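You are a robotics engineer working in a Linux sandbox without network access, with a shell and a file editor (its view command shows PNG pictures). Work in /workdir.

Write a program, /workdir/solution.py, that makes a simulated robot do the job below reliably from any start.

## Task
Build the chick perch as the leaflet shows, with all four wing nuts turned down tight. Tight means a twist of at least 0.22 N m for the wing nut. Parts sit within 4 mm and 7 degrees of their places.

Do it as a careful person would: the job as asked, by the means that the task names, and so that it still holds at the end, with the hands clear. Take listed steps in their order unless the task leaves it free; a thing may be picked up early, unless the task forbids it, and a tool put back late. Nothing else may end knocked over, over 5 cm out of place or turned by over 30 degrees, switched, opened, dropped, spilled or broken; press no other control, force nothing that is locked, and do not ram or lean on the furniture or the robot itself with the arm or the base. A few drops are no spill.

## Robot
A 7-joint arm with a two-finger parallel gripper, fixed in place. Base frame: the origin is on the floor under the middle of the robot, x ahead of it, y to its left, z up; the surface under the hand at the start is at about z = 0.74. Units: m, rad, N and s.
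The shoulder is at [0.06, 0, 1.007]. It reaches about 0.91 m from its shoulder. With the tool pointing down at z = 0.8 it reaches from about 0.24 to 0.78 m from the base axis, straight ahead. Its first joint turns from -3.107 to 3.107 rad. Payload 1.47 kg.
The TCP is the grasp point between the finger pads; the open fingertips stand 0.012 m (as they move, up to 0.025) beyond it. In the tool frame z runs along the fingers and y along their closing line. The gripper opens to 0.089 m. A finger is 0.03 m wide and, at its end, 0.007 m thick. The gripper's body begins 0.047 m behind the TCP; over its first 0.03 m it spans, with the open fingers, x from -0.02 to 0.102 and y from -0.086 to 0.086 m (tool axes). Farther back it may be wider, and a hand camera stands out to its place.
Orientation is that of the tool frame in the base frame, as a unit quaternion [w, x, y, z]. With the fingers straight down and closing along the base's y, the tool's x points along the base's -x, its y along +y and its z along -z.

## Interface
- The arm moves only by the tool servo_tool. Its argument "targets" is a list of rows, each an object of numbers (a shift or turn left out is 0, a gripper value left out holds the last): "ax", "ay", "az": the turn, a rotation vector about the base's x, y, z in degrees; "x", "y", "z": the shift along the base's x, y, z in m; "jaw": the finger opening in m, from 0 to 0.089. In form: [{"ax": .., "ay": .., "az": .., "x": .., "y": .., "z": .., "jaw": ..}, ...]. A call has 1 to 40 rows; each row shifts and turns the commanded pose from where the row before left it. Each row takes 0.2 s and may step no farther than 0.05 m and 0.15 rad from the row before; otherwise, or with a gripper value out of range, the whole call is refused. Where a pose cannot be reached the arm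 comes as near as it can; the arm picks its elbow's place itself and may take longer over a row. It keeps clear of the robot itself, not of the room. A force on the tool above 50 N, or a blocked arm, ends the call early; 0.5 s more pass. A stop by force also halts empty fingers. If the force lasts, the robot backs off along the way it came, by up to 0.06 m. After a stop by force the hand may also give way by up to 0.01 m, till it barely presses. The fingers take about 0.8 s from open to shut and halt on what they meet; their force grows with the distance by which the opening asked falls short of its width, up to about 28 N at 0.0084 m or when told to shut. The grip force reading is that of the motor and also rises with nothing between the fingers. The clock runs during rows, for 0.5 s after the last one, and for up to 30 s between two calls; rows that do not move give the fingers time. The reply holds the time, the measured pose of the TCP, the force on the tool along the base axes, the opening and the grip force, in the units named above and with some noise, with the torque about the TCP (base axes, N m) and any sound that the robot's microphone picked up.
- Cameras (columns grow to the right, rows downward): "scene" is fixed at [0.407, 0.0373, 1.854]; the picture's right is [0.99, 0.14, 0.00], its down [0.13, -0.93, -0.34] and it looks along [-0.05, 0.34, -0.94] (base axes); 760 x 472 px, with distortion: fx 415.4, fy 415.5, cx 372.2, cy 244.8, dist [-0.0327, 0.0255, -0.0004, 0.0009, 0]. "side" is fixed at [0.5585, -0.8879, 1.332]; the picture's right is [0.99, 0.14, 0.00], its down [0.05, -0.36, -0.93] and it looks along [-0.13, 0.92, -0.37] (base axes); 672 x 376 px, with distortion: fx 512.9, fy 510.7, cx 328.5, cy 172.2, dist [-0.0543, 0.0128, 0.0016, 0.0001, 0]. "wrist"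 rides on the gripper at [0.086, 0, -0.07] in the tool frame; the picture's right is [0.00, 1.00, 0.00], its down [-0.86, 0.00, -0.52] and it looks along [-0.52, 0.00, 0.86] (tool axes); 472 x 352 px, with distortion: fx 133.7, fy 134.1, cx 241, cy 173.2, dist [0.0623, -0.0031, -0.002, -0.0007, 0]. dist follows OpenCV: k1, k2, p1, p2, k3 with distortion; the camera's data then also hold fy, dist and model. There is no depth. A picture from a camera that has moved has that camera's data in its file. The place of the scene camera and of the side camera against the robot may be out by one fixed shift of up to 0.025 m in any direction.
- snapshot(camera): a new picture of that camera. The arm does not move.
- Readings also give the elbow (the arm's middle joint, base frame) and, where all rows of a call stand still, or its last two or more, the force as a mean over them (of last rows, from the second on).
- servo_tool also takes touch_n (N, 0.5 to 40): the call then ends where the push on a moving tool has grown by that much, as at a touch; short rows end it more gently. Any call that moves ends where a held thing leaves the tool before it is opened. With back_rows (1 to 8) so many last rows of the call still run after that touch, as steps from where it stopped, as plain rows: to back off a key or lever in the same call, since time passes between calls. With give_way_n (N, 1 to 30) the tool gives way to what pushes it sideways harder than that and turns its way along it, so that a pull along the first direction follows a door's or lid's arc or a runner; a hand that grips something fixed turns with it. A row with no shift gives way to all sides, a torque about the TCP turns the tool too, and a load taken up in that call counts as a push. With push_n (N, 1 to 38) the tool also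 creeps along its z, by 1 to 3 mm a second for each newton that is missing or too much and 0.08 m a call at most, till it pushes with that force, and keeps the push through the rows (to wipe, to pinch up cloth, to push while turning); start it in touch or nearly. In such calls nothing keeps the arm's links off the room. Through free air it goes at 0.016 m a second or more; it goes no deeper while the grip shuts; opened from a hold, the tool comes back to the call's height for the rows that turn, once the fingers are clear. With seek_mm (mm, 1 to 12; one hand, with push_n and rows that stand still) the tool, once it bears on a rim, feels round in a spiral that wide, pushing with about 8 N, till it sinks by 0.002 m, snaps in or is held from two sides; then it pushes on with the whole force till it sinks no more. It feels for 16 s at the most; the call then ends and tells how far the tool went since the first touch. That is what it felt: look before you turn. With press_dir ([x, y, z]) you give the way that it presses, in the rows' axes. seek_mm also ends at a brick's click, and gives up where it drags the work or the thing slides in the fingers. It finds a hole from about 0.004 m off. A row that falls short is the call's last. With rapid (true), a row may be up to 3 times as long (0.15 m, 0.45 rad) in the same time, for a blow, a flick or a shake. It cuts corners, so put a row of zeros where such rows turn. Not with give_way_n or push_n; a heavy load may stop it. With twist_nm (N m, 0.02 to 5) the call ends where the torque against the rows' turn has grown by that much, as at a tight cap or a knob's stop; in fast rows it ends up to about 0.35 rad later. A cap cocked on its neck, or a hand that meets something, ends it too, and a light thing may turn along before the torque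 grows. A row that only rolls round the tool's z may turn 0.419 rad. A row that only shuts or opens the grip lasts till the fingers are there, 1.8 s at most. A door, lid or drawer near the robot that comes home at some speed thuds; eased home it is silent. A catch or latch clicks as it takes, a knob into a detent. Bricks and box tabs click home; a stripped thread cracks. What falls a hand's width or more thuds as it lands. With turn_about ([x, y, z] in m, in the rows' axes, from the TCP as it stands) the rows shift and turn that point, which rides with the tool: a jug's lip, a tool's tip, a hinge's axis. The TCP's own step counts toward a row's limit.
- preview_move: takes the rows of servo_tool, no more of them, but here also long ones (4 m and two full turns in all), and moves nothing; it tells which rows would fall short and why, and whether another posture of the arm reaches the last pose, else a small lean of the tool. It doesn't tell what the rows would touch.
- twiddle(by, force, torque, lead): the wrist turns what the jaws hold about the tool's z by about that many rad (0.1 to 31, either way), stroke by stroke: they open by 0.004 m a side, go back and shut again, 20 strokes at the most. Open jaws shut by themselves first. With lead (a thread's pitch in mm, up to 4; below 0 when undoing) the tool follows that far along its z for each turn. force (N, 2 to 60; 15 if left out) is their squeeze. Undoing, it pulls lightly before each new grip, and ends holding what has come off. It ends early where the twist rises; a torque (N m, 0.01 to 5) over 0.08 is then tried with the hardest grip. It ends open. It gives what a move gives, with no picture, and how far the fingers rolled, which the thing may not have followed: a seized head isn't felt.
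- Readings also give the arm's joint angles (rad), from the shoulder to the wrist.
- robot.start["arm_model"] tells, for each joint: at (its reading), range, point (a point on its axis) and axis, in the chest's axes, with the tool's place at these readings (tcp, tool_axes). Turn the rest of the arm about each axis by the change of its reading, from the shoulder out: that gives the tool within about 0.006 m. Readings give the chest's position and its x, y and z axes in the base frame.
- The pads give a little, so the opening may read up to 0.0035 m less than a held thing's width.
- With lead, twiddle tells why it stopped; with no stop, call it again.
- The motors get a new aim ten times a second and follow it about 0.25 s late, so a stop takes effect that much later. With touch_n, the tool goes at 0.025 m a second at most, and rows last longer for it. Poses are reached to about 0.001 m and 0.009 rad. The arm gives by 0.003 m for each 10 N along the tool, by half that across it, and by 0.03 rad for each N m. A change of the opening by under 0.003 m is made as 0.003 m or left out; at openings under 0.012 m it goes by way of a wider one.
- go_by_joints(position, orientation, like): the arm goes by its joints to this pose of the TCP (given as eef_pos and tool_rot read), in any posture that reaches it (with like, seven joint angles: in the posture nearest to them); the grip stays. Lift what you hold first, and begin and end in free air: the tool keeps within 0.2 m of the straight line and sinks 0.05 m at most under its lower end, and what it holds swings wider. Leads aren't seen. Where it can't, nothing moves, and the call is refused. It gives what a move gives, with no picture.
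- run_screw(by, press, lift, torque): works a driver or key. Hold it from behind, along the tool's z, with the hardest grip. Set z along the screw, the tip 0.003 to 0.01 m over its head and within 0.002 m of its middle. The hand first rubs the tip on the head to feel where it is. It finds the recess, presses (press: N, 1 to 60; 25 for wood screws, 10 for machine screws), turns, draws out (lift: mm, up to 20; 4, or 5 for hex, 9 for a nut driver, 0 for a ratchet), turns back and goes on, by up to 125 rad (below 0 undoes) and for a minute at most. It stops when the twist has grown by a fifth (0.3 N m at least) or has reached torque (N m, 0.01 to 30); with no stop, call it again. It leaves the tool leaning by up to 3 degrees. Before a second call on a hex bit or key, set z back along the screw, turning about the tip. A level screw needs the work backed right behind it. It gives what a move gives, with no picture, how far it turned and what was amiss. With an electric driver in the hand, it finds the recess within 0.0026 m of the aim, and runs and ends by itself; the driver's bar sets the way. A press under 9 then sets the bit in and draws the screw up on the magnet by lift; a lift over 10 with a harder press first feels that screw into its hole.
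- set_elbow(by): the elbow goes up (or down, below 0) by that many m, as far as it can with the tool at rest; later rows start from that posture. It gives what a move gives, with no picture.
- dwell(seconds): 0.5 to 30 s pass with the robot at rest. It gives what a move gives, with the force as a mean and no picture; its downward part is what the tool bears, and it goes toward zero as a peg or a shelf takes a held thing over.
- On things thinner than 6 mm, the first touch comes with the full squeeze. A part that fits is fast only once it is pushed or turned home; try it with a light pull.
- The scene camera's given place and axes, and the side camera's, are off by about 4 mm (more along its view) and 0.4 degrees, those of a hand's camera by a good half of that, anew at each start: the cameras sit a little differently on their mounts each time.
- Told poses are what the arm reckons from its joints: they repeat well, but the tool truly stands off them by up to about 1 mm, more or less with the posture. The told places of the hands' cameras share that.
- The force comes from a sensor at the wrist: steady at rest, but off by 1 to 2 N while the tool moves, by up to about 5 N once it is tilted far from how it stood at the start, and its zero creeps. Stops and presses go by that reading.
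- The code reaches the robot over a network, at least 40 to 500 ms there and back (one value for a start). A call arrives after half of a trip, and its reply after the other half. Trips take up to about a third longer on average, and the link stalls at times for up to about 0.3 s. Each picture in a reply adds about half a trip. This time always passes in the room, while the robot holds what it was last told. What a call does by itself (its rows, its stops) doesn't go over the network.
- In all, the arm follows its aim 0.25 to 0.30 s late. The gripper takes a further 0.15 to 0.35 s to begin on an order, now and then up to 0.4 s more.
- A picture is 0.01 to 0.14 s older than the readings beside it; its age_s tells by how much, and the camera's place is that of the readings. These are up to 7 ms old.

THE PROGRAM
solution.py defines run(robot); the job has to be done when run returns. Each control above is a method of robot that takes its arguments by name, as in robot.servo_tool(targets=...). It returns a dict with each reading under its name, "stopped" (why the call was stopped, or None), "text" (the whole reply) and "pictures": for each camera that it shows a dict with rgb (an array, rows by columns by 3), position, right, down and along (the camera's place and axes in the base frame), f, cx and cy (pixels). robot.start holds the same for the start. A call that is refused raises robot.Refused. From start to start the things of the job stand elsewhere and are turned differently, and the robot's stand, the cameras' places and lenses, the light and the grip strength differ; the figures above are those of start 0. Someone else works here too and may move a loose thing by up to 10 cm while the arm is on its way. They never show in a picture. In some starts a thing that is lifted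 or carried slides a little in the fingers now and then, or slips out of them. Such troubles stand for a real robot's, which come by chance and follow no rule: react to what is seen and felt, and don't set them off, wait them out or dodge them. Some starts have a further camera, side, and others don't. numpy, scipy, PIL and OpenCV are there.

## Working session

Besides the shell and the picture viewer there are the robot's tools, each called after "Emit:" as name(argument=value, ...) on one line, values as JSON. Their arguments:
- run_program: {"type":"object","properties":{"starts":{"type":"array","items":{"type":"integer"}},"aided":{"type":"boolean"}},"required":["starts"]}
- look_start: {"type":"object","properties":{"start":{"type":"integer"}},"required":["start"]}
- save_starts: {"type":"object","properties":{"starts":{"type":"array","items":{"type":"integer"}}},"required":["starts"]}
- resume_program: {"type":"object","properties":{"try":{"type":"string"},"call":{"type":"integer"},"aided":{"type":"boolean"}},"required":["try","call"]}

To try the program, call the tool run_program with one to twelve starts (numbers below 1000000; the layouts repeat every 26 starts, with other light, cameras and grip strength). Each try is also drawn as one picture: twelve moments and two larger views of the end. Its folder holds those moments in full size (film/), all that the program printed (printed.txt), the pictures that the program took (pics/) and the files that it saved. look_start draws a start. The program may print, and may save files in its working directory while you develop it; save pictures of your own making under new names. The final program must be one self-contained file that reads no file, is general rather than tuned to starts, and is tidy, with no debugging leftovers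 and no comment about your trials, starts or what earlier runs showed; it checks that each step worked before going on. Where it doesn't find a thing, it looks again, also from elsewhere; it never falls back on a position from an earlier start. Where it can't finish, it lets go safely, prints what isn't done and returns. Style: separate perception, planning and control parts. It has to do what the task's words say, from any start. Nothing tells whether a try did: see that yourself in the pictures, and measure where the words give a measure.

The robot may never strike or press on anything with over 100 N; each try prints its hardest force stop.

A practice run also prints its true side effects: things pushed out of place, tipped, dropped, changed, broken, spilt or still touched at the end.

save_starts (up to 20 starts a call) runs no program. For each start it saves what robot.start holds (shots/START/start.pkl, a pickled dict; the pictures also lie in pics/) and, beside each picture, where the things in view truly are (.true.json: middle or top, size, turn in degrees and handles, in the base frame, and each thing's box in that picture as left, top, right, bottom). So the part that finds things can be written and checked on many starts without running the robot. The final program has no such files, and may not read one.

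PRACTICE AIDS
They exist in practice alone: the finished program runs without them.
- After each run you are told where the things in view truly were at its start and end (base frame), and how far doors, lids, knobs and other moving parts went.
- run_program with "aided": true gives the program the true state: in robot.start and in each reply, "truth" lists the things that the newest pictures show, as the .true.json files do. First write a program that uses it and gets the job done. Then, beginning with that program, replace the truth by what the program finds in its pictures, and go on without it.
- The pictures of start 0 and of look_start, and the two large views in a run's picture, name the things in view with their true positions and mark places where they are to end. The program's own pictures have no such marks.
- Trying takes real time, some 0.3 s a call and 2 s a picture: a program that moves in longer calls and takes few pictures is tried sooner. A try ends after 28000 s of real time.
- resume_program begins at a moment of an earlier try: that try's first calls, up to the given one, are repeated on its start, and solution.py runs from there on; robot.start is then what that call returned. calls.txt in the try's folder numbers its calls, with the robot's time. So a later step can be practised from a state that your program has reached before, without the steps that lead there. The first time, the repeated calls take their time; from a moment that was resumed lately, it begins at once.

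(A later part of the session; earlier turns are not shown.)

```bash
cd /workdir/dev; cat src/e_planning.py
```

```text
# ======================================================================================
# Planning
# ======================================================================================

# A way to hold a kind of part. The hand comes from the part's top, or from so far round to its side; it twists about
# that direction and tilts about its own closing line (degrees). It aims at a height and a station along the part,
# which lie at a depth and an offset in the pads. Skews are further twists and leans that the closing pads straighten
# out. Earlier entries are better.
Hold = namedtuple("Hold", "height twists tilts depths offsets stations skews sides",
                  defaults=[(0.0,), (0.0,), ((0, 0),), (0,)])
Grasp = namedtuple("Grasp", "tool opening grip width cost")

ALL_ROUND, ALONG, ACROSS = tuple(range(0, 360, 15)), (0, 180), (90, 270)
TILTS = (0, 15, -15, 30, -30, 42)
STEEP_TILTS = (-45, -38, -52, -60, 45, -75, 75, -90, 90, -105, 105)
OVERTURNED_TILTS = (135, -135, 150, -150, 165, -165, 180, 120, -120)
SKEWS = tuple((twist, lean) for lean in (0, 12, -12, 24, -24) for twist in (0, 20, -20))
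RAIL_HOLD = Hold(0.011, ALONG, (0, 12, -12, 24), (0.008, 0.005, 0.002), stations=(0.03, 0.0, -0.03))
RAIL_STATIONS = (0.0, -0.05, 0.05, -0.09, 0.09, -0.12, 0.12)
HOLDS = {                               # good for building a part in
    PALE_RAIL: [RAIL_HOLD],
    STAINED_RAIL: [RAIL_HOLD],
    SPACER: [Hold(0.033, ALL_ROUND, TILTS, (0.012, 0.005), (0.0, -0.006))],
    PEG: [Hold(0.046, ALL_ROUND, TILTS, (0.01, 0.005), (0.0, -0.006, 0.006))],
    NUT: [Hold(0.008, ALONG, (0,), (0.005,))],
    CUP: [Hold(0.037, ALL_ROUND, TILTS, (0.01, 0.006))],
    MIRROR: [Hold(0.074, ALONG, TILTS, (0.012,))],
}
ROUGH_HOLDS = {                         # good enough for moving a part to a better place, or standing it up
    **dict.fromkeys(RAILS, [
        RAIL_HOLD._replace(stations=RAIL_STATIONS),
        Hold(RAIL_Z / 2, ALONG, (0, 15, -15), (-0.005, -0.009), stations=RAIL_STATIONS, sides=(90, -90))]),
    SPACER: [*HOLDS[SPACER],
             Hold(0.034, ACROSS, STEEP_TILTS, (0.012, 0.008, 0.005), (0.0, -0.006)),
             Hold(SPACER_Z / 2, ALONG, (*TILTS, -42), (0.008, 0.004), (0.0, -0.008, 0.008), skews=SKEWS[:3],
                  sides=(90, -90))],
    PEG: [*HOLDS[PEG],
          Hold(0.046, ACROSS, STEEP_TILTS, (0.006, 0.0045, 0.003), (0.0, -0.006, -0.011, 0.008)),
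          Hold(0.012, ACROSS, (90, -90, 70, -70), (0.003,), (0.0, -0.006, 0.006))],
    NUT: [Hold(0.008, ALONG, TILTS, (0.005, 0.002), (0.0, -0.008, 0.008), skews=SKEWS[:3]),
          Hold(0.017, ALONG, (*TILTS, 55), (0.005,), (0.0, -0.009, 0.009), (-0.012, 0.012), SKEWS),
          Hold(0.016, ACROSS, (*TILTS, 55), (0.006, 0.003), (0.0, -0.008, 0.008), skews=SKEWS[:3]),
          Hold(0.014, ACROSS, STEEP_TILTS + OVERTURNED_TILTS, (0.004, 0.003), (0.0, -0.0125, 0.0125)),
          Hold(0.005, ALONG, (180, 160, -160), (0.005,), (0.0, -0.008, 0.008), skews=SKEWS[:3]),
          Hold(0.005, ALONG, (0, 20, -20), (0.003, 0.0), (0.0, -0.008, 0.008), sides=(100, -100))],
    CUP: [*HOLDS[CUP],
          Hold(0.033, ACROSS, STEEP_TILTS + OVERTURNED_TILTS, (0.01, 0.006), (0.0, -0.006, 0.006)),
          Hold(0.03, ALL_ROUND, (180, 160, -160), (0.01, 0.006))],
    MIRROR: [*HOLDS[MIRROR],
             Hold(0.06, ACROSS, STEEP_TILTS, (0.004, 0.0015), (0.0, -0.014, 0.014)),
             Hold(0.03, ACROSS, STEEP_TILTS, (0.004, 0.0015), (0.0, -0.014, 0.014)),
             Hold(0.05, ALONG, (90, -90, 70, -70), (0.0, -0.01))],
}
RIGHTING = 46                           # degrees of lean from which a part that is let go comes to stand by itself
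RELEASES = {                            # the leans at which a part may be let go on the table
    **dict.fromkeys(RAILS, (0, 20, 45, 90)),
    SPACER: (0, 20, 90), PEG: (0, 82), NUT: (0, 15, 30, 38, 101, 180), CUP: (0, 48, 85, 100, 180), MIRROR: (0, 90),
}
SPARES = (0.008, 0.005, 0.003)          # room between each open finger and the part
GRID = 0.00104                          # the arm comes to rest in steps of about this length
ROLL_LIMIT = 160 * DEG
ROOMY = 0.006                           # more clearance than this is no better for a grasp
TIGHT = 0.0012
TRAVEL_ROOM = 0.015
STRIDE = np.array([0.03, 0.05, 0.03, 0.11, 0.09, 0.09])        # the most that a polar pose changes in one row
RING = ((-0.145, 0), (-0.145, -0.2), (FRONT_X, -0.225), (REAR_X, -0.225), (0.17, -0.2),     # points round the base
        (0.17, 0), (0.17, 0.2), (REAR_X, 0.225), (FRONT_X, 0.225), (-0.145, 0.2))
CARRY_HEIGHT = 0.062                    # clear of any part that stands on the table, wherever that may be


def stretch(tool):
    """The way from the shoulder to the wrist for a tool pose."""
    axis = tool[:3, 2]
    flange = place_of(tool) - 0.247 * axis - SHOULDER
    across = flange - (flange @ axis) * axis
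    return flange - 0.076 * across / norm(across)


def in_reach(tool):
    wrist = stretch(tool)
    return norm(wrist) <= 0.632 and norm(wrist[:2]) >= 0.13 and abs(to_polar(tool)[3]) <= ROLL_LIMIT


def within_reach(polar):
    """The tool pose for a polar pose, drawn in or pushed out as far as the arm needs."""
    polar = np.array(polar)
    for _ in range(150):
        wrist = stretch(from_polar(polar))
        if norm(wrist) > 0.633:
            polar[0] -= 0.003
        elif norm(wrist[:2]) < 0.129 or polar[0] < 0.19:
            polar[0] += 0.003
        else:
            break
    return from_polar(polar)


def tops_of(things):
    return np.vstack([apply(thing.pose, thing.shape.tops) for thing in things])


def room(tool, points, things, grounded=True):
    """How far the hand, given as points that ride on the tool, stays from the things; 0 if it meets the table."""
    points = apply(tool, points)
    least = distances(points, things, grounded=grounded).min() if points[:, 2].min() > TABLE + TIGHT else 0.0
    if least > 0:                       # a bolt or a corner could stand in between the points
        tops = apply(inv(tool), tops_of(things))
        tops = tops[norm(tops[:, :2], axis=1) < 0.14]
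        least = min(distance_to(solid, tops).min(initial=least) for solid in BODY)
    return least


def clear_above(tool, points, things):
    """The tool pose, raised as far as it takes for the points on it to be clear."""
    for rise in np.arange(0, 0.2, 0.01):
        raised = within_reach(to_polar(shift(z=rise) @ tool))
        if room(raised, points, things) > 0.01:
            break
    return raised


def crowding(clearance):
    return 3 * (max(0.0, ROOMY - clearance) / ROOMY) ** 2


def width_between(pads, thing, breadth):
    """How wide a thing is in a strip of some breadth; pads is the pose of the middle between the fingertips."""
    points = apply(inv(pads) @ thing.pose, thing.shape.skin)
    return 2 * np.abs(points[(abs(points[:, 0]) < breadth / 2) & (points[:, 2] < 0.001), 1]).max(initial=0.0)


def postures(thing, holds):
    """Cost and pose of the pads for each way of holding that the arm reaches, and their pose once they have closed."""
    for rank, hold in enumerate(holds):
        for side, twist, tilt, (skew, lean), *choices in product(
                hold.sides, hold.twists, hold.tilts, hold.skews,
                *map(enumerate, (hold.depths, hold.offsets, hold.stations))):
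            ranks, (depth, offset, station) = zip(*choices)
            aim = thing.pose @ shift(z=hold.height) @ turn(x=side * DEG) @ turn(z=twist * DEG) @ shift(station)
            within = shift(-offset, 0, depth)
            pads = aim @ hand_down((0, 0, 0), skew * DEG, tilt * DEG) @ turn(x=lean * DEG) @ within
            if abs(pads[2, 1]) < 0.6 and pads[2, 2] < -0.55 and in_reach(pads @ shift(z=-0.024)):
                angles = min(abs(tilt), 45) + abs(skew) + 2 * abs(lean) + np.arccos(-pads[2, 2]) / DEG
                cost = angles / 40 + 2 * abs(pads[2, 1]) + 0.4 * (rank + sum(ranks)) + 0.1 * abs(to_polar(pads)[3])
                yield cost, pads, aim @ hand_down((0, 0, 0), 0, tilt * DEG) @ within


def grasps(thing, holds, things):
    """The clear ways to take a thing that have not failed yet, the best first."""
    ready = []
    for index, (cost, pads, square) in enumerate(sorted(postures(thing, holds), key=lambda posture: posture[0])):
        while ready and ready[0][0] <= cost:
            yield heappop(ready)[2]
        width = round(width_between(square, thing, 0.03), 4)
        back = shift(z=-fingertip(width))
        tool = pads @ back
        if any(norm(tool - failed) < 0.3 for failed in thing.shunned):
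            continue
        if (shut := room(tool, hand_skin(round(width, 3)), things)) < TIGHT:
            continue
        stages = (0.0, 0.03) if abs(tool[2, 1]) < 0.12 else (0.0, 0.015, 0.03)
        for spare in SPARES:
            opening = round(width_between(pads, thing, 0.04) + 2 * spare, 3)
            if opening > WIDE_OPEN:
                continue
            clearance = min(room(shift(*out * way_out(tool)) @ tool, hand_skin(opening), things) for out in stages)
            if clearance > TIGHT:
                total = cost + crowding(min(spare, clearance, 2 * shut))
                heappush(ready, (total, (index, spare), Grasp(tool, opening, inv(square @ back) @ thing.pose, width, total)))
    while ready:
        yield heappop(ready)[2]


def seating(grip, width, seats, things):
    """Of the poses that a held thing may take, the one that suits the hand best, or None."""
    options = []
    for seat in seats:
        tool = seat @ inv(grip)
        if tool[2, 2] < -0.55 and in_reach(tool) and in_reach(shift(z=0.06) @ tool):
            clearance = room(tool, hand_skin(min(round(width + 2 * SPARES[1], 3), WIDE_OPEN)), things)
            if clearance > TIGHT:
                options.append((crowding(clearance / 2) + 0.1 * abs(to_polar(tool)[3]), len(options), seat))
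    return min(options)[2] if options else None


def transfer(options, seats, things):
    """The first of the grasps from which their thing can also be put onto one of the seats, or None."""
    tried = set()
    for grasp in options:
        kind = tuple(np.round(grasp.grip[:3, 2:] if len(seats) > 4 else grasp.grip[:3], 3).ravel())
        if kind not in tried and seating(grasp.grip, grasp.width, seats, things) is not None:
            return grasp
        tried.add(kind)
    return None


def direct_grasp(thing, seats, things):
    """The best grasp for building a thing in as it stands, or None."""
    if thing.lost or lean_of(thing.pose) > (4 if thing.shape is not PEG else 35) * DEG:
        return None
    return transfer(grasps(thing, HOLDS[thing.shape], things), seats, things)


def resting_poses(shape, spot):
    """For each lean at which a thing may be let go, the most upright first, its poses on a spot of the table.

    One that stays lying gets its top towards the robot, from where it is the easiest to stand up.
    """
    for lean in RELEASES[shape]:
        poses = []
        for twist, side in product(ALONG if shape in RAILS else ALL_ROUND, {lean, -lean}):
            pose = spot @ turn(z=twist * DEG) @ turn(x=side * DEG) @ shift(*-shape.middle)
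            if shape in RAILS or lean < RIGHTING or pose[:3, 2] @ away_at(place_of(spot)) < 0.05:
                poses.append(shift(z=TABLE - apply(pose, shape.skin)[:, 2].min()) @ pose)
        yield poses


def rough_grasp(thing, spot, things):
    """The grasp with which a thing can be left the most upright on a spot, or None."""
    choices = list(resting_poses(thing.shape, spot))
    for seats, options in zip(choices, tee(grasps(thing, ROUGH_HOLDS[thing.shape], things), len(choices))):
        if (grasp := transfer(options, seats, things)) is not None:
            return grasp
    return None


def drag(scene, thing, stages=(1.0, 0.0, 0.5, 0.25, 0.75)):
    """For drawing a thing into the open: the tool pose with shut fingers on its top, and the way from there; or None."""
    things, fingers = scene.known(thing), hand_skin(0.0)
    points, core = apply(thing.pose, thing.shape.skin), apply(thing.pose, thing.shape.core)
    top = np.r_[points[points[:, 2] > thing.top - 0.002, :2].mean(0), thing.top]

    def openness(way):
        return distances(np.array([top + way + 0.01 * UP]), things, 0.06)[0]

    def passable(way):
        swept = np.vstack([core + stage * way + 0.002 * UP for stage in stages])
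        return scene.within_table(top + way) > 0.05 and distances(swept, things, grounded=False).min() > 0

    def clear(poses, grounded=False):
        return all(in_reach(pose) and room(pose, fingers, things, grounded) > 2 * TIGHT for pose in poses)

    def accessible(tool):
        *inner, outer = way_in(tool)[::-1]
        return clear([tool, *inner]) and clear([outer], grounded=True)

    tools = []
    for tilt, lean, heading in product((0, 12, -12, 25, -25, 40, -40, 52, -52), (0, 20, -20, 40, -40), ALL_ROUND):
        for offset in (0.016 * np.sign(tilt),) if tilt else (0.0, 0.012, -0.012):
            tool = (hand_down(top, heading * DEG) @ turn(x=lean * DEG) @ turn(y=tilt * DEG)
                    @ shift(offset, -0.0068 * np.sign(lean), -fingertip(0.0)))
            if tool[2, 2] < -0.55 and accessible(tool):
                tools.append(tool)
    tools.sort(key=lambda tool: tool[2, 2])
    ways = [length * turn(z=bearing * DEG)[:3, 0] for length, bearing in product((0.06, 0.035), ALL_ROUND)]
    ways = sorted((way for way in ways if openness(way) > openness(0 * UP) + 0.004 and passable(way)), key=openness)
    for way, tool in product(ways[::-1], tools):
        if clear(shift(*stage * way) @ tool for stage in stages) and accessible(shift(*way) @ tool):
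            return tool, way
    return None


def way_in(tool):
    """Poses that lead along the fingers to just over a tool pose."""
    return [shift(z=0.008) @ tool @ shift(z=-back) for back in (0.06, 0.04, 0.02, 0.0)]


def along(corners, count):
    """Evenly timed radii and azimuths on a way by corners."""
    marks = np.cumsum(np.r_[0, abs(np.diff(corners, axis=0) / STRIDE[:2]).max(1)])
    return np.stack([np.interp(np.linspace(0, marks[-1], count), marks, column) for column in corners.T], 1)


def route(scene, start, end):
    """The corners by which to carry a small part: round the perch rather than over it, where a fall does most harm."""
    rails = [thing for thing in scene.built if thing.shape is STAINED_RAIL]
    first, *ring, last = (to_polar(pose)[:2] for pose in (start, *(scene.base.pose @ shift(*at) @ turn(x=np.pi) for at in RING), end))

    def harm(corners):
        radii, bearings = along(np.array([first, *corners, last]), 80).T
        points = np.c_[SHOULDER[:2] + radii[:, None] * np.c_[np.cos(bearings), np.sin(bearings)], 0 * radii + TABLE]
        weights = (1 + 15 * ramp(distances(points, rails, 0.07), 0.07, 0.03) + 2 * ramp(distances(points, scene.things), 0.03, 0.01)
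                   + 40 * ramp(scene.within_table(points), 0.075, 0.02) + 40 * (abs(radii - 0.46) > 0.26))
        return weights[1:] @ norm(np.diff(points, axis=0), axis=1)

    return min(([ring[(entry + sense * step) % len(ring)] for step in range(count)]
                for count, entry, sense in product(range(6 if rails else 1), range(len(ring)), (1, -1))), key=harm)


def travel(start, end, points, things, low, by=()):
    """A clear way for points on the tool: up, round the robot or by some corners, and down, as lists of poses.

    A low way is for a load: it keeps just over the loose parts, and rises only where something stands higher.
    """
    def count(first, last):
        return int(np.ceil(abs(last - first) / STRIDE[:len(first)] - 0.05).max())

    def leg(first, last):
        return [within_reach(polar) for polar in np.linspace(first, last, count(first, last) + 1)[1:]]

    first, last, fine = to_polar(start), to_polar(end), 4
    relief = Relief(things, TABLE + CARRY_HEIGHT, TRAVEL_ROOM)
    corners = np.array([first[:2], *by, last[:2]])
    polars = np.linspace(first, last, fine * max(1, count(first, last), sum(map(count, corners, corners[1:]))) + 1)
    polars[:, :2] = along(corners, len(polars))
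    apart = abs(np.subtract.outer(*[np.arange(len(polars))] * 2)) / fine
    needs = np.full(len(polars), TABLE if low else max(first[2], last[2]))
    needs[[0, -1]] = np.maximum(needs[0], (first[2], last[2]))
    for _ in range(6):
        polars[:, 2] = np.minimum((needs - 0.025 * np.maximum(apart - 1, 0)).max(1), 1.17)
        lacks = np.array([relief.lack(apply(within_reach(polar), points)).max() for polar in polars])
        if lacks.max() < 0.001:
            break
        needs = np.where(lacks > 0, np.maximum(needs, polars[:, 2] + lacks), needs)
    legs = [leg(first, polars[0]), [within_reach(polar) for polar in polars[fine::fine]], leg(polars[-1], last)]
    legs = [poses for poses in legs if poses]
    legs[-1][-1] = end
    return legs


def viewpoint(eye, points, things):
    """A clear tool pose that brings the camera as near as may be to eye, or None."""
    options = []
    tilts = (28, 10) if eye[2] > TABLE + 0.22 else (10, 28)
    for tilt, roll in product(tilts, (0, -45, 45, -90, 90)):
        wish = hand_down(eye, azimuth(eye) + roll * DEG, tilt * DEG) @ inv(CAMERA)
        for rise in np.arange(0, 0.2, 0.02):
            tool = within_reach(to_polar(shift(z=rise) @ wish))
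            if room(tool, points, things) > TRAVEL_ROOM:
                miss = norm(place_of(tool @ CAMERA) - eye)
                options.append((miss + 0.0002 * abs(roll) + 0.0005 * abs(tilt - tilts[0]), len(options), tool))
                break
        if options and min(options)[0] < 0.006:
            break
    return min(options)[2] if options else None


def survey_eyes(scene, height=0.26, spacing=0.17):
    """Places for the camera that cover the table as far as the arm reaches, to and fro."""
    eyes = []
    for lap, radius in enumerate((0.31, 0.47, 0.63, 0.78)):
        for bearing in np.arange(-1.4, 2.8, spacing / radius)[::(-1) ** lap]:
            eye = np.array([*SHOULDER[:2] + radius * np.array([np.cos(bearing), np.sin(bearing)]), TABLE + height])
            if scene.within_table(eye) > -0.01 and distances(eye[None] - 0.2 * UP, scene.things, 0.1)[0] > -0.02:
                eyes.append(eye)
    return eyes


def hunting_grounds(scene, start, spacing=0.26):
    """Points to search round for a lost thing: where it was, and then all over the table, the nearest first."""
    frame, half = scene.table
    steps = [((np.arange(count) + 0.5) / count * 2 - 1) * size for size in half for count in [round(2 * size / spacing)]]
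    points = [apply(frame, [x, y, 0]) for x, y in product(*steps)]
    return [start, *sorted((point for point in points if norm((point - SHOULDER)[:2]) < 0.9),
                           key=lambda point: norm(point - start))]


def free_spot(scene, thing):
    """An upright pose for a thing where the hand reaches it well, and has room to lean to any side."""
    spots = [standing(*SHOULDER[:2], bearing) @ standing(radius, 0, twist, 0) for radius, bearing, twist in product(
        np.arange(0.32, 0.63, 0.02), np.arange(-1.4, 2.8, 0.04), (0, 0.8, -0.8) if thing.shape in RAILS else (0,))]
    spine = np.linspace(-1, 1, 7)[:, None] * [thing.shape.radius, 0, 0]
    tops = tops_of(scene.known(thing))

    def worth(spot):
        points = apply(spot, spine)
        free = (norm(points[:, None, :2] - tops[:, :2], axis=2) - 0.8 * (tops[:, 2] - TABLE)).min()
        return (min(free, 0.07) - 0.02 * norm(place_of(spot) - thing.place)
                - 0.1 * abs(norm((place_of(spot) - SHOULDER)[:2]) - 0.48))

    return max((spot for spot in spots if scene.within_table(apply(spot, spine)).min() > 0.06), key=worth)


def spiral(reach):
    """Steps on the arm's grid round a middle, the nearest first."""
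    steps = [np.array(step, float) for step in product(range(-reach, reach + 1), repeat=2)]
    return sorted((step for step in steps if 0 < norm(step) < reach + 0.5), key=lambda step: (norm(step), np.arctan2(*step)))


def probes(aim, twists):
    """Poses round an aim at which to feel for the way in, after the aim itself has failed."""
    poses = [shift(*step * GRID) @ pose for step in [np.zeros(2), *spiral(3)] for pose in spun(aim, twists)]
    return iter(poses[1:])
```

```bash
cd /workdir/dev; cat src/f_control.py src/g_job.py
```

```text
# ======================================================================================
# Control
# ======================================================================================

SLACK = np.repeat([0.0006, 0.33 * DEG], 3)      # the arm stands at most this far from its commanded pose
STILL = np.zeros(6)
HIGH = 1.09                             # a height of the tool that is clear of everything


class Setback(Exception):
    """A step did not work out this time."""


class Slip(Setback):
    """What was held has left the fingers."""


class BaseMoved(Setback):
    """The base is no longer where it was seen."""


class Arm:
    """The arm, its gripper and its camera. tool is the measured pose and aim the commanded one."""

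    def __init__(self, robot):
        self.robot = robot
        self.mount = np.eye(4)
        self.note(robot.start)

    def call(self, control, **arguments):
        try:
            return getattr(self.robot, control)(**arguments)
        except self.robot.Refused as refusal:
            raise Setback(f"the robot refused a move ({refusal})") from refusal

    def note(self, reply, aim=None):
        w, x, y, z = reply["tool_rot"]
        self.tool = shift(*reply["eef_pos"])
        self.tool[:3, :3] = Rotation.from_quat([x, y, z, w]).as_matrix()
        self.aim = self.tool if aim is None else stepped(self.tool, np.clip(step_between(self.tool, aim), -SLACK, SLACK))
        self.gap = reply["finger_gap"]
        self.force = np.array(reply.get("mean force", reply["contact_force"]))
        self.torque = np.array(reply["wrist_torque"])
        self.joints = np.array(reply["joint angles"])
        self.stopped = bool(reply["stopped"])

    @property
    def height(self):
        return self.tool[2, 3]

    def send(self, rows, **options):
        """Runs rows, each a step or an opening of the fingers; False if something stopped them."""
        for first in range(0, len(rows), 40):
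            targets, aim = [], self.aim
            for row in rows[first:first + 40]:
                if np.ndim(row):
                    targets.append(dict(zip(("x", "y", "z", "ax", "ay", "az"), (row * np.repeat([1, 1 / DEG], 3)).tolist())))
                    aim = stepped(aim, row)
                else:
                    targets.append({"jaw": float(min(row, WIDE_OPEN))})
            self.note(self.call("servo_tool", targets=targets, **options), aim)
            if self.stopped:
                return False
        return True

    def follow(self, *legs):
        """Goes through lists of poses, with a pause at the end of each."""
        rows, last = [], self.aim
        for poses in legs:
            for goal in poses:
                for pose in line(last, goal):
                    rows.append(step_between(last, pose))
                    last = pose
            rows += [STILL] * 2
        return self.send(rows)

    def settle(self, goal):
        """Closes what small gap is left to a goal."""
        for _ in range(2):
            step = step_between(self.aim, goal)
            if (abs(step) > SLACK / 3).any():
                self.send([*pieces(step, 0.015, 0.06), STILL])

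    def feel(self, way, touch, pace=0.002):
        """Moves straight along way until the push has grown by touch; False if it did."""
        return self.send(pieces(np.r_[way, 0, 0, 0], pace), touch_n=touch)

    def feel_to(self, goal, touch, pace=0.002):
        return self.feel(place_of(goal) - place_of(self.aim), touch, pace)

    def lower_to(self, height, touch, pace=0.002):
        return self.feel(min(height - self.aim[2, 3], 0) * UP, touch, pace)

    def rolling(self, angle, pace=0.4):
        """The rows that roll a downward tool, anticlockwise from above."""
        return pieces(np.r_[0, 0, 0, angle * UP], swing=pace)

    def unwind(self):
        """Goes from a high pose to one in the posture that has the elbow up and the wrist unrolled."""
        self.send([*pieces(np.r_[max(0.0, HIGH - self.height) * UP, 0, 0, 0]), WIDE_OPEN])
        bearing = azimuth(place_of(self.tool))
        goal = from_polar([0.4, bearing, HIGH, 0, 0, 0])
        x, y, z, w = Rotation.from_matrix(goal[:3, :3]).as_quat()
        with suppress(Setback):
            self.note(self.call("go_by_joints", position=place_of(goal).tolist(), orientation=[w, x, y, z],
                                like=[bearing, -0.2, 0, 1.9, 0, 1.4, 0]))

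    def raise_elbow(self):
        """Brings an elbow that has drifted sideways back over the arm."""
        if abs(self.joints[2]) > 0.5:
            with suppress(Setback):
                self.note(self.call("set_elbow", by=0.1), self.aim)

    def look(self):
        return View(self.call("snapshot", camera="wrist")["pictures"]["wrist"], self.tool, self.gap, self.mount)


# ======================================================================================
# The job
# ======================================================================================

SURE, LIKELY = 0.33, 0.15               # scores of a search that end a hunt at once, and that will do at its end
BASE_MATCH = 0.45


class Worker:
    """Finds, fetches and carries parts; what it holds rides on the tool at self.grip."""

    def __init__(self, robot):
        self.arm, self.scene = Arm(robot), Scene()
        self.held, self.grip, self.width = None, None, None

    # ---------------------------------------------------------------- moving

    def outline(self):
        """Points on the hand and on what it holds, in the tool frame."""
        hand = hand_skin(round(self.arm.gap, 3))
        return np.vstack([hand, apply(self.grip, self.held.shape.skin)]) if self.held else hand

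    def obstacles(self):
        return self.scene.without(self.held)

    def go(self, goal):
        """Takes the tool to a pose by a clear way."""
        arm = self.arm
        for _ in range(3):
            by = route(self.scene, arm.aim, goal) if self.held and self.held.shape not in RAILS else ()
            free = arm.follow(*travel(arm.aim, goal, self.outline(), self.obstacles(), bool(self.held), by))
            self.check_hold()
            if not free or norm(arm.force) > 7:
                break
            arm.raise_elbow()
            if (abs(step_between(arm.tool, goal)) < 6 * SLACK).all():
                return
        raise Setback("the arm does not get to its goal")

    def open_to(self, opening):
        """Sets the empty fingers, after rising to where they have room for it."""
        arm = self.arm
        if abs(opening - arm.gap) > 0.003:
            sweep = np.vstack([hand_skin(round(gap, 3)) for gap in np.linspace(arm.gap, opening, 3)])
            tool = clear_above(arm.aim, sweep, self.obstacles())
            if tool[2, 3] > arm.aim[2, 3] + 0.005:
                arm.follow([tool])
            arm.send([opening])

    def withdraw(self):
        self.go(within_reach([0.38, azimuth(place_of(self.arm.tool)), HIGH, 0, 0, 0]))

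    def check_hold(self):
        """Raises a setback if what was held has left the fingers, or has turned over in them."""
        arm, thing = self.arm, self.held
        if thing is None:
            return
        thing.pose = arm.tool @ self.grip
        if arm.gap < self.width - 0.004:
            arm.send([STILL] * 3)
        if arm.gap < 0.002:
            self.held = None
            thing.pose = standing(*thing.place[:2], yaw_of(thing.pose), min(thing.place[2], TABLE + thing.shape.radius))
            thing.lose()
            raise Slip(f"the {thing.shape.name} slipped out of the fingers")
        if abs(arm.gap - self.width) > 0.004:
            self.width, thing.astray = arm.gap, True
            raise Setback(f"the {thing.shape.name} has shifted in the fingers")

    # ---------------------------------------------------------------- looking

    def look_from(self, eye):
        """A view from as near to eye as the camera gets."""
        if not self.held:
            self.open_to(WIDE_OPEN)
        tool = viewpoint(eye, self.outline(), self.obstacles())
        if tool is not None:
            self.go(tool)
        return self.arm.look()

    def look_about(self, point, size):
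        """Views of the table round a point, from above and from four sides, for a thing of some size."""
        bearings = azimuth(point) + np.arange(4) * np.pi / 2
        eyes = point[:2] + np.vstack([np.zeros(2), (0.1 + 0.3 * size) * np.c_[np.cos(bearings), np.sin(bearings)]])
        tops = [thing.top for thing in self.scene.built if norm((thing.place - point)[:2]) < thing.shape.radius + 0.05]
        return [self.look_from(np.r_[eye, max([TABLE + 0.19 + 0.4 * size, *np.add(tops, 0.09)])]) for eye in eyes]

    def look_round(self, radius=0.42):
        """Views of the whole table from high above."""
        bearings = np.arange(-40, 111, 30) * DEG
        views = []
        for bearing in bearings[::1 if azimuth(place_of(self.arm.tool)) < bearings.mean() else -1]:
            self.go(from_polar([radius, bearing, HIGH, 0, 0, -30 * DEG]))
            views.append(self.arm.look())
        return views

    def survey(self):
        """Finds the table, the base and all the parts, and learns the camera's true mount from the base."""
        arm = self.arm
        arm.unwind()
        views = []
        for radius in (0.42, 0.5, 0.35):
            views += self.look_round(radius)
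            scene = Scene.from_overview(views)
            if scene.complete:
                break
        if scene.base is None:
            raise Setback("the base is not to be seen")
        self.scene, close = scene, []
        for roll, tilt in ((-140, 0), (-70, 0), (0, 25), (70, 0), (140, 0)):
            self.go(hand_down(scene.base.place + 0.2 * UP, azimuth(scene.base.place) + roll * DEG, tilt * DEG))
            close.append(arm.look())
        close += [self.look_from(eye) for eye in survey_eyes(scene)]
        pose, score = fit(BASE, scene.base.pose, close, [], (0.01, 0.01, 0.001, 0, 0, 0.05), (5, 4, 3, 2, 1.5, 1.5),
                          calibrate=True)
        if score < BASE_MATCH:
            raise Setback("the base is not where it seemed to be")
        scene.move_base(pose)
        arm.mount = inv(close[0].told) @ close[0].camera
        for view in views:
            view.camera = view.told @ arm.mount
        scene.take_stock(views + close)

    def hunt(self, thing, points):
        """Searches for a lost thing round one point after another."""
        best = Sighting(None, 0.0)
        for point in points:
            for _ in range(2):
                found = self.scene.search(thing, self.look_about(point, thing.shape.radius), point)
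                point, before = apply(found.pose, thing.shape.middle), point
                if found.score < 0.1 or norm((point - before)[:2]) < 0.05:
                    break
            best = best_of([best, found])
            if best.score > SURE:
                break
        if best.score < LIKELY:
            raise Setback(f"the {thing.shape.name} is not to be seen")
        thing.pose, thing.lost = best.pose, False

    def locate(self, thing):
        """Checks from close by where a loose thing and its neighbours are, hunting for any that is gone."""
        scene = self.scene
        for _ in range(3):
            if thing.lost:
                self.hunt(thing, hunting_grounds(scene, thing.middle))
            view = self.look_from(np.r_[thing.middle[:2], thing.top + 0.115 + 0.9 * thing.shape.radius])
            scene.check(thing, view)
            for other in scene.gone_from(view):
                other.lose()
                with suppress(Setback):
                    self.hunt(other, [other.middle])
            if not thing.lost:
                return view
        raise Setback(f"the {thing.shape.name} is not where it seemed to be")

    def sight_base(self, views, about):
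        """Brings the base's pose up to date, most exactly round a point."""
        scene = self.scene
        attempt = partial(fit, BASE, scene.base.pose, views, scene.known(scene.base), pivot=shift(*about))
        found = attempt((0.002, 0.002, 0.0006, 0, 0, 0.012))
        if found.score < 0.7:
            found = best_of([found, attempt((0.01, 0.01, 0.0006, 0, 0, 0.05), (12, 8, 5, 3, 2, 1.5))])
        if found.score < BASE_MATCH:
            raise BaseMoved("the base has moved")
        scene.move_base(found.pose)

    def sight_held(self, view):
        """Brings the held thing's pose in the hand up to date."""
        self.check_hold()
        self.held.pose = refined_in_hand(self.held.shape, self.held.pose, view, self.scene.known(self.held))
        self.grip = inv(view.tool) @ self.held.pose

    # ---------------------------------------------------------------- taking and letting go

    def take(self, thing, grasp, view):
        """Picks a thing up by a grasp that was planned from a view."""
        arm, others = self.arm, self.scene.known(thing)
        way = way_out(grasp.tool)
        way *= (thing.top + (0.024 if thing.astray else 0.008) - apply(grasp.tool, hand_skin(grasp.opening))[:, 2].min()) / way[2]
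        self.open_to(grasp.opening)
        self.go(within_reach(to_polar(shift(*way) @ grasp.tool)))
        views, before = [view, arm.look()], thing.pose
        thing.pose = refined(thing.shape, before, views, others).pose
        if not shows(thing, views[-1], others):
            thing.pose = before
            thing.lose()
            raise Setback(f"the {thing.shape.name} is no longer where it was")
        goal = thing.pose @ inv(before) @ grasp.tool
        arm.settle(shift(*way * (arm.aim[2, 3] - goal[2, 3]) / way[2]) @ goal)
        if trouble := self.clasp(thing, grasp, goal):
            thing.shunned.append(grasp.tool)
            arm.send([grasp.opening])
            arm.feel(way, 8, 0.005)
            raise Setback(trouble)

    def clasp(self, thing, grasp, goal):
        """Brings the open fingers to their goal, shuts them and lifts; gives what went wrong, or None."""
        arm, name = self.arm, thing.shape.name
        if not any(arm.feel_to(goal, 4, 0.003) for _ in range(2)) and arm.height > goal[2, 3] + 0.002:
            return f"the hand met something on its way to the {name}"
        arm.send([0.0])
        if not max(0.002, grasp.width - 0.005) < arm.gap < grasp.width + 0.003:
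            return f"the fingers did not close well on the {name}"
        miss = apply(inv(arm.tool), place_of(goal))         # the pads make up for it only along their closing line
        self.held, self.width, self.grip = thing, arm.gap, shift(miss[0], 0, miss[2]) @ grasp.grip
        for _ in range(2):
            lifted = arm.feel_to(shift(z=0.025) @ goal, 8, 0.005)
            self.check_hold()
            if lifted:
                return None
        self.held = None
        return f"the {name} is stuck"

    def let_go(self):
        """Opens the fingers a little and draws them off the thing."""
        arm, thing = self.arm, self.held
        thing.pose, self.held = arm.tool @ self.grip, None
        arm.send([arm.gap + 2 * SPARES[1] + 0.001])
        rise = thing.top + 0.012 - apply(arm.tool, self.outline())[:, 2].min()
        arm.feel(np.clip(rise, 0.005, 0.06) * way_out(arm.tool), 5, 0.005)

    def hover(self, pose, point=(0, 0, 0), lift=0.0):
        """Lifts the held thing a little and sets it over a pose, most exactly at a point of it."""
        arm = self.arm
        tool = pose @ inv(self.grip)
        tool[2, 3] = arm.aim[2, 3] + lift
        if lift:
            arm.follow([shift(z=lift) @ arm.aim], [tool])
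        arm.settle(tool)
        lever = apply(self.grip, point)
        arm.settle(shift(*((tool - arm.tool)[:2, :3] @ lever)) @ tool)

    def set_down(self):
        """Leaves the held thing on a free part of the table, as upright as the grip allows."""
        arm, thing = self.arm, self.held
        for poses in resting_poses(thing.shape, free_spot(self.scene, thing)):
            if (seat := seating(self.grip, self.width, poses, self.obstacles())) is not None:
                break
        else:
            raise Setback(f"there is no room to set the {thing.shape.name} down")
        self.go(shift(z=0.02) @ seat @ inv(self.grip))
        self.sight_held(arm.look())
        self.hover(seat)
        arm.lower_to((seat @ inv(self.grip))[2, 3] - 0.008, 2, 0.0015)
        self.check_hold()
        self.let_go()
        thing.pose = plainest(thing.shape, seat)
        if lean_of(seat) < RIGHTING * DEG:
            thing.pose = standing(*thing.middle[:2], yaw_of(seat))
        thing.shunned.clear()

    def drag_out(self, thing):
        """Draws a thing that the fingers cannot get round into the open, with their tips on its top."""
        arm, plan = self.arm, drag(self.scene, thing)
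        thing.shunned.clear()
        if plan is None:
            thing.lose()
            raise Setback(f"the {thing.shape.name} cannot be got at")
        tool, way = plan
        self.open_to(0.0)
        self.go(way_in(tool)[0])
        if arm.feel_to(way_in(tool)[-1], 4, 0.004):
            arm.lower_to(tool[2, 3] - 0.005, 2, 0.0015)
            arm.send([np.r_[-GRID * UP, 0, 0, 0]])
            arm.feel(way, 10, 0.004)
        for pose in way_in(arm.aim)[::-3]:
            arm.feel_to(pose, 8, 0.005)
        thing.pose = shift(*way) @ thing.pose
        thing.lose()

    def fetch(self, shape, seats):
        """Picks up the handiest loose part of a kind; one that has fallen or is hard to get at is first put right."""
        scene = self.scene

        def effort(thing):
            grasp = direct_grasp(thing, seats, scene.known(thing))
            return (10 if grasp is None else grasp.cost) - 30 * thing.astray + 7 * thing.tries

        thing = min(scene.loose(shape), key=effort)
        thing.tries += 1
        for _ in range(5):
            view = self.locate(thing)
            if grasp := direct_grasp(thing, seats, scene.known(thing)):
                return self.take(thing, grasp, view)
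            if grasp := rough_grasp(thing, free_spot(scene, thing), scene.known(thing)):
                self.take(thing, grasp, view)
                self.set_down()
            else:
                self.drag_out(thing)
        raise Setback(f"the {shape.name} cannot be taken squarely")

    def recover(self, setback):
        """Gets clear of the work after a setback, and leaves what is held in a safe place."""
        arm = self.arm
        with suppress(Setback):
            arm.feel(0.04 * UP, 6, 0.004)
            self.check_hold()
            if self.held:
                self.set_down()
        if thing := self.held:
            with suppress(Setback):
                arm.lower_to(TABLE, 3, 0.004)
                self.let_go()
            thing.lose()
        with suppress(Setback):
            self.withdraw()
            if not self.held:
                arm.unwind()
            if isinstance(setback, BaseMoved):
                self.scene.find_base(self.look_round())
```

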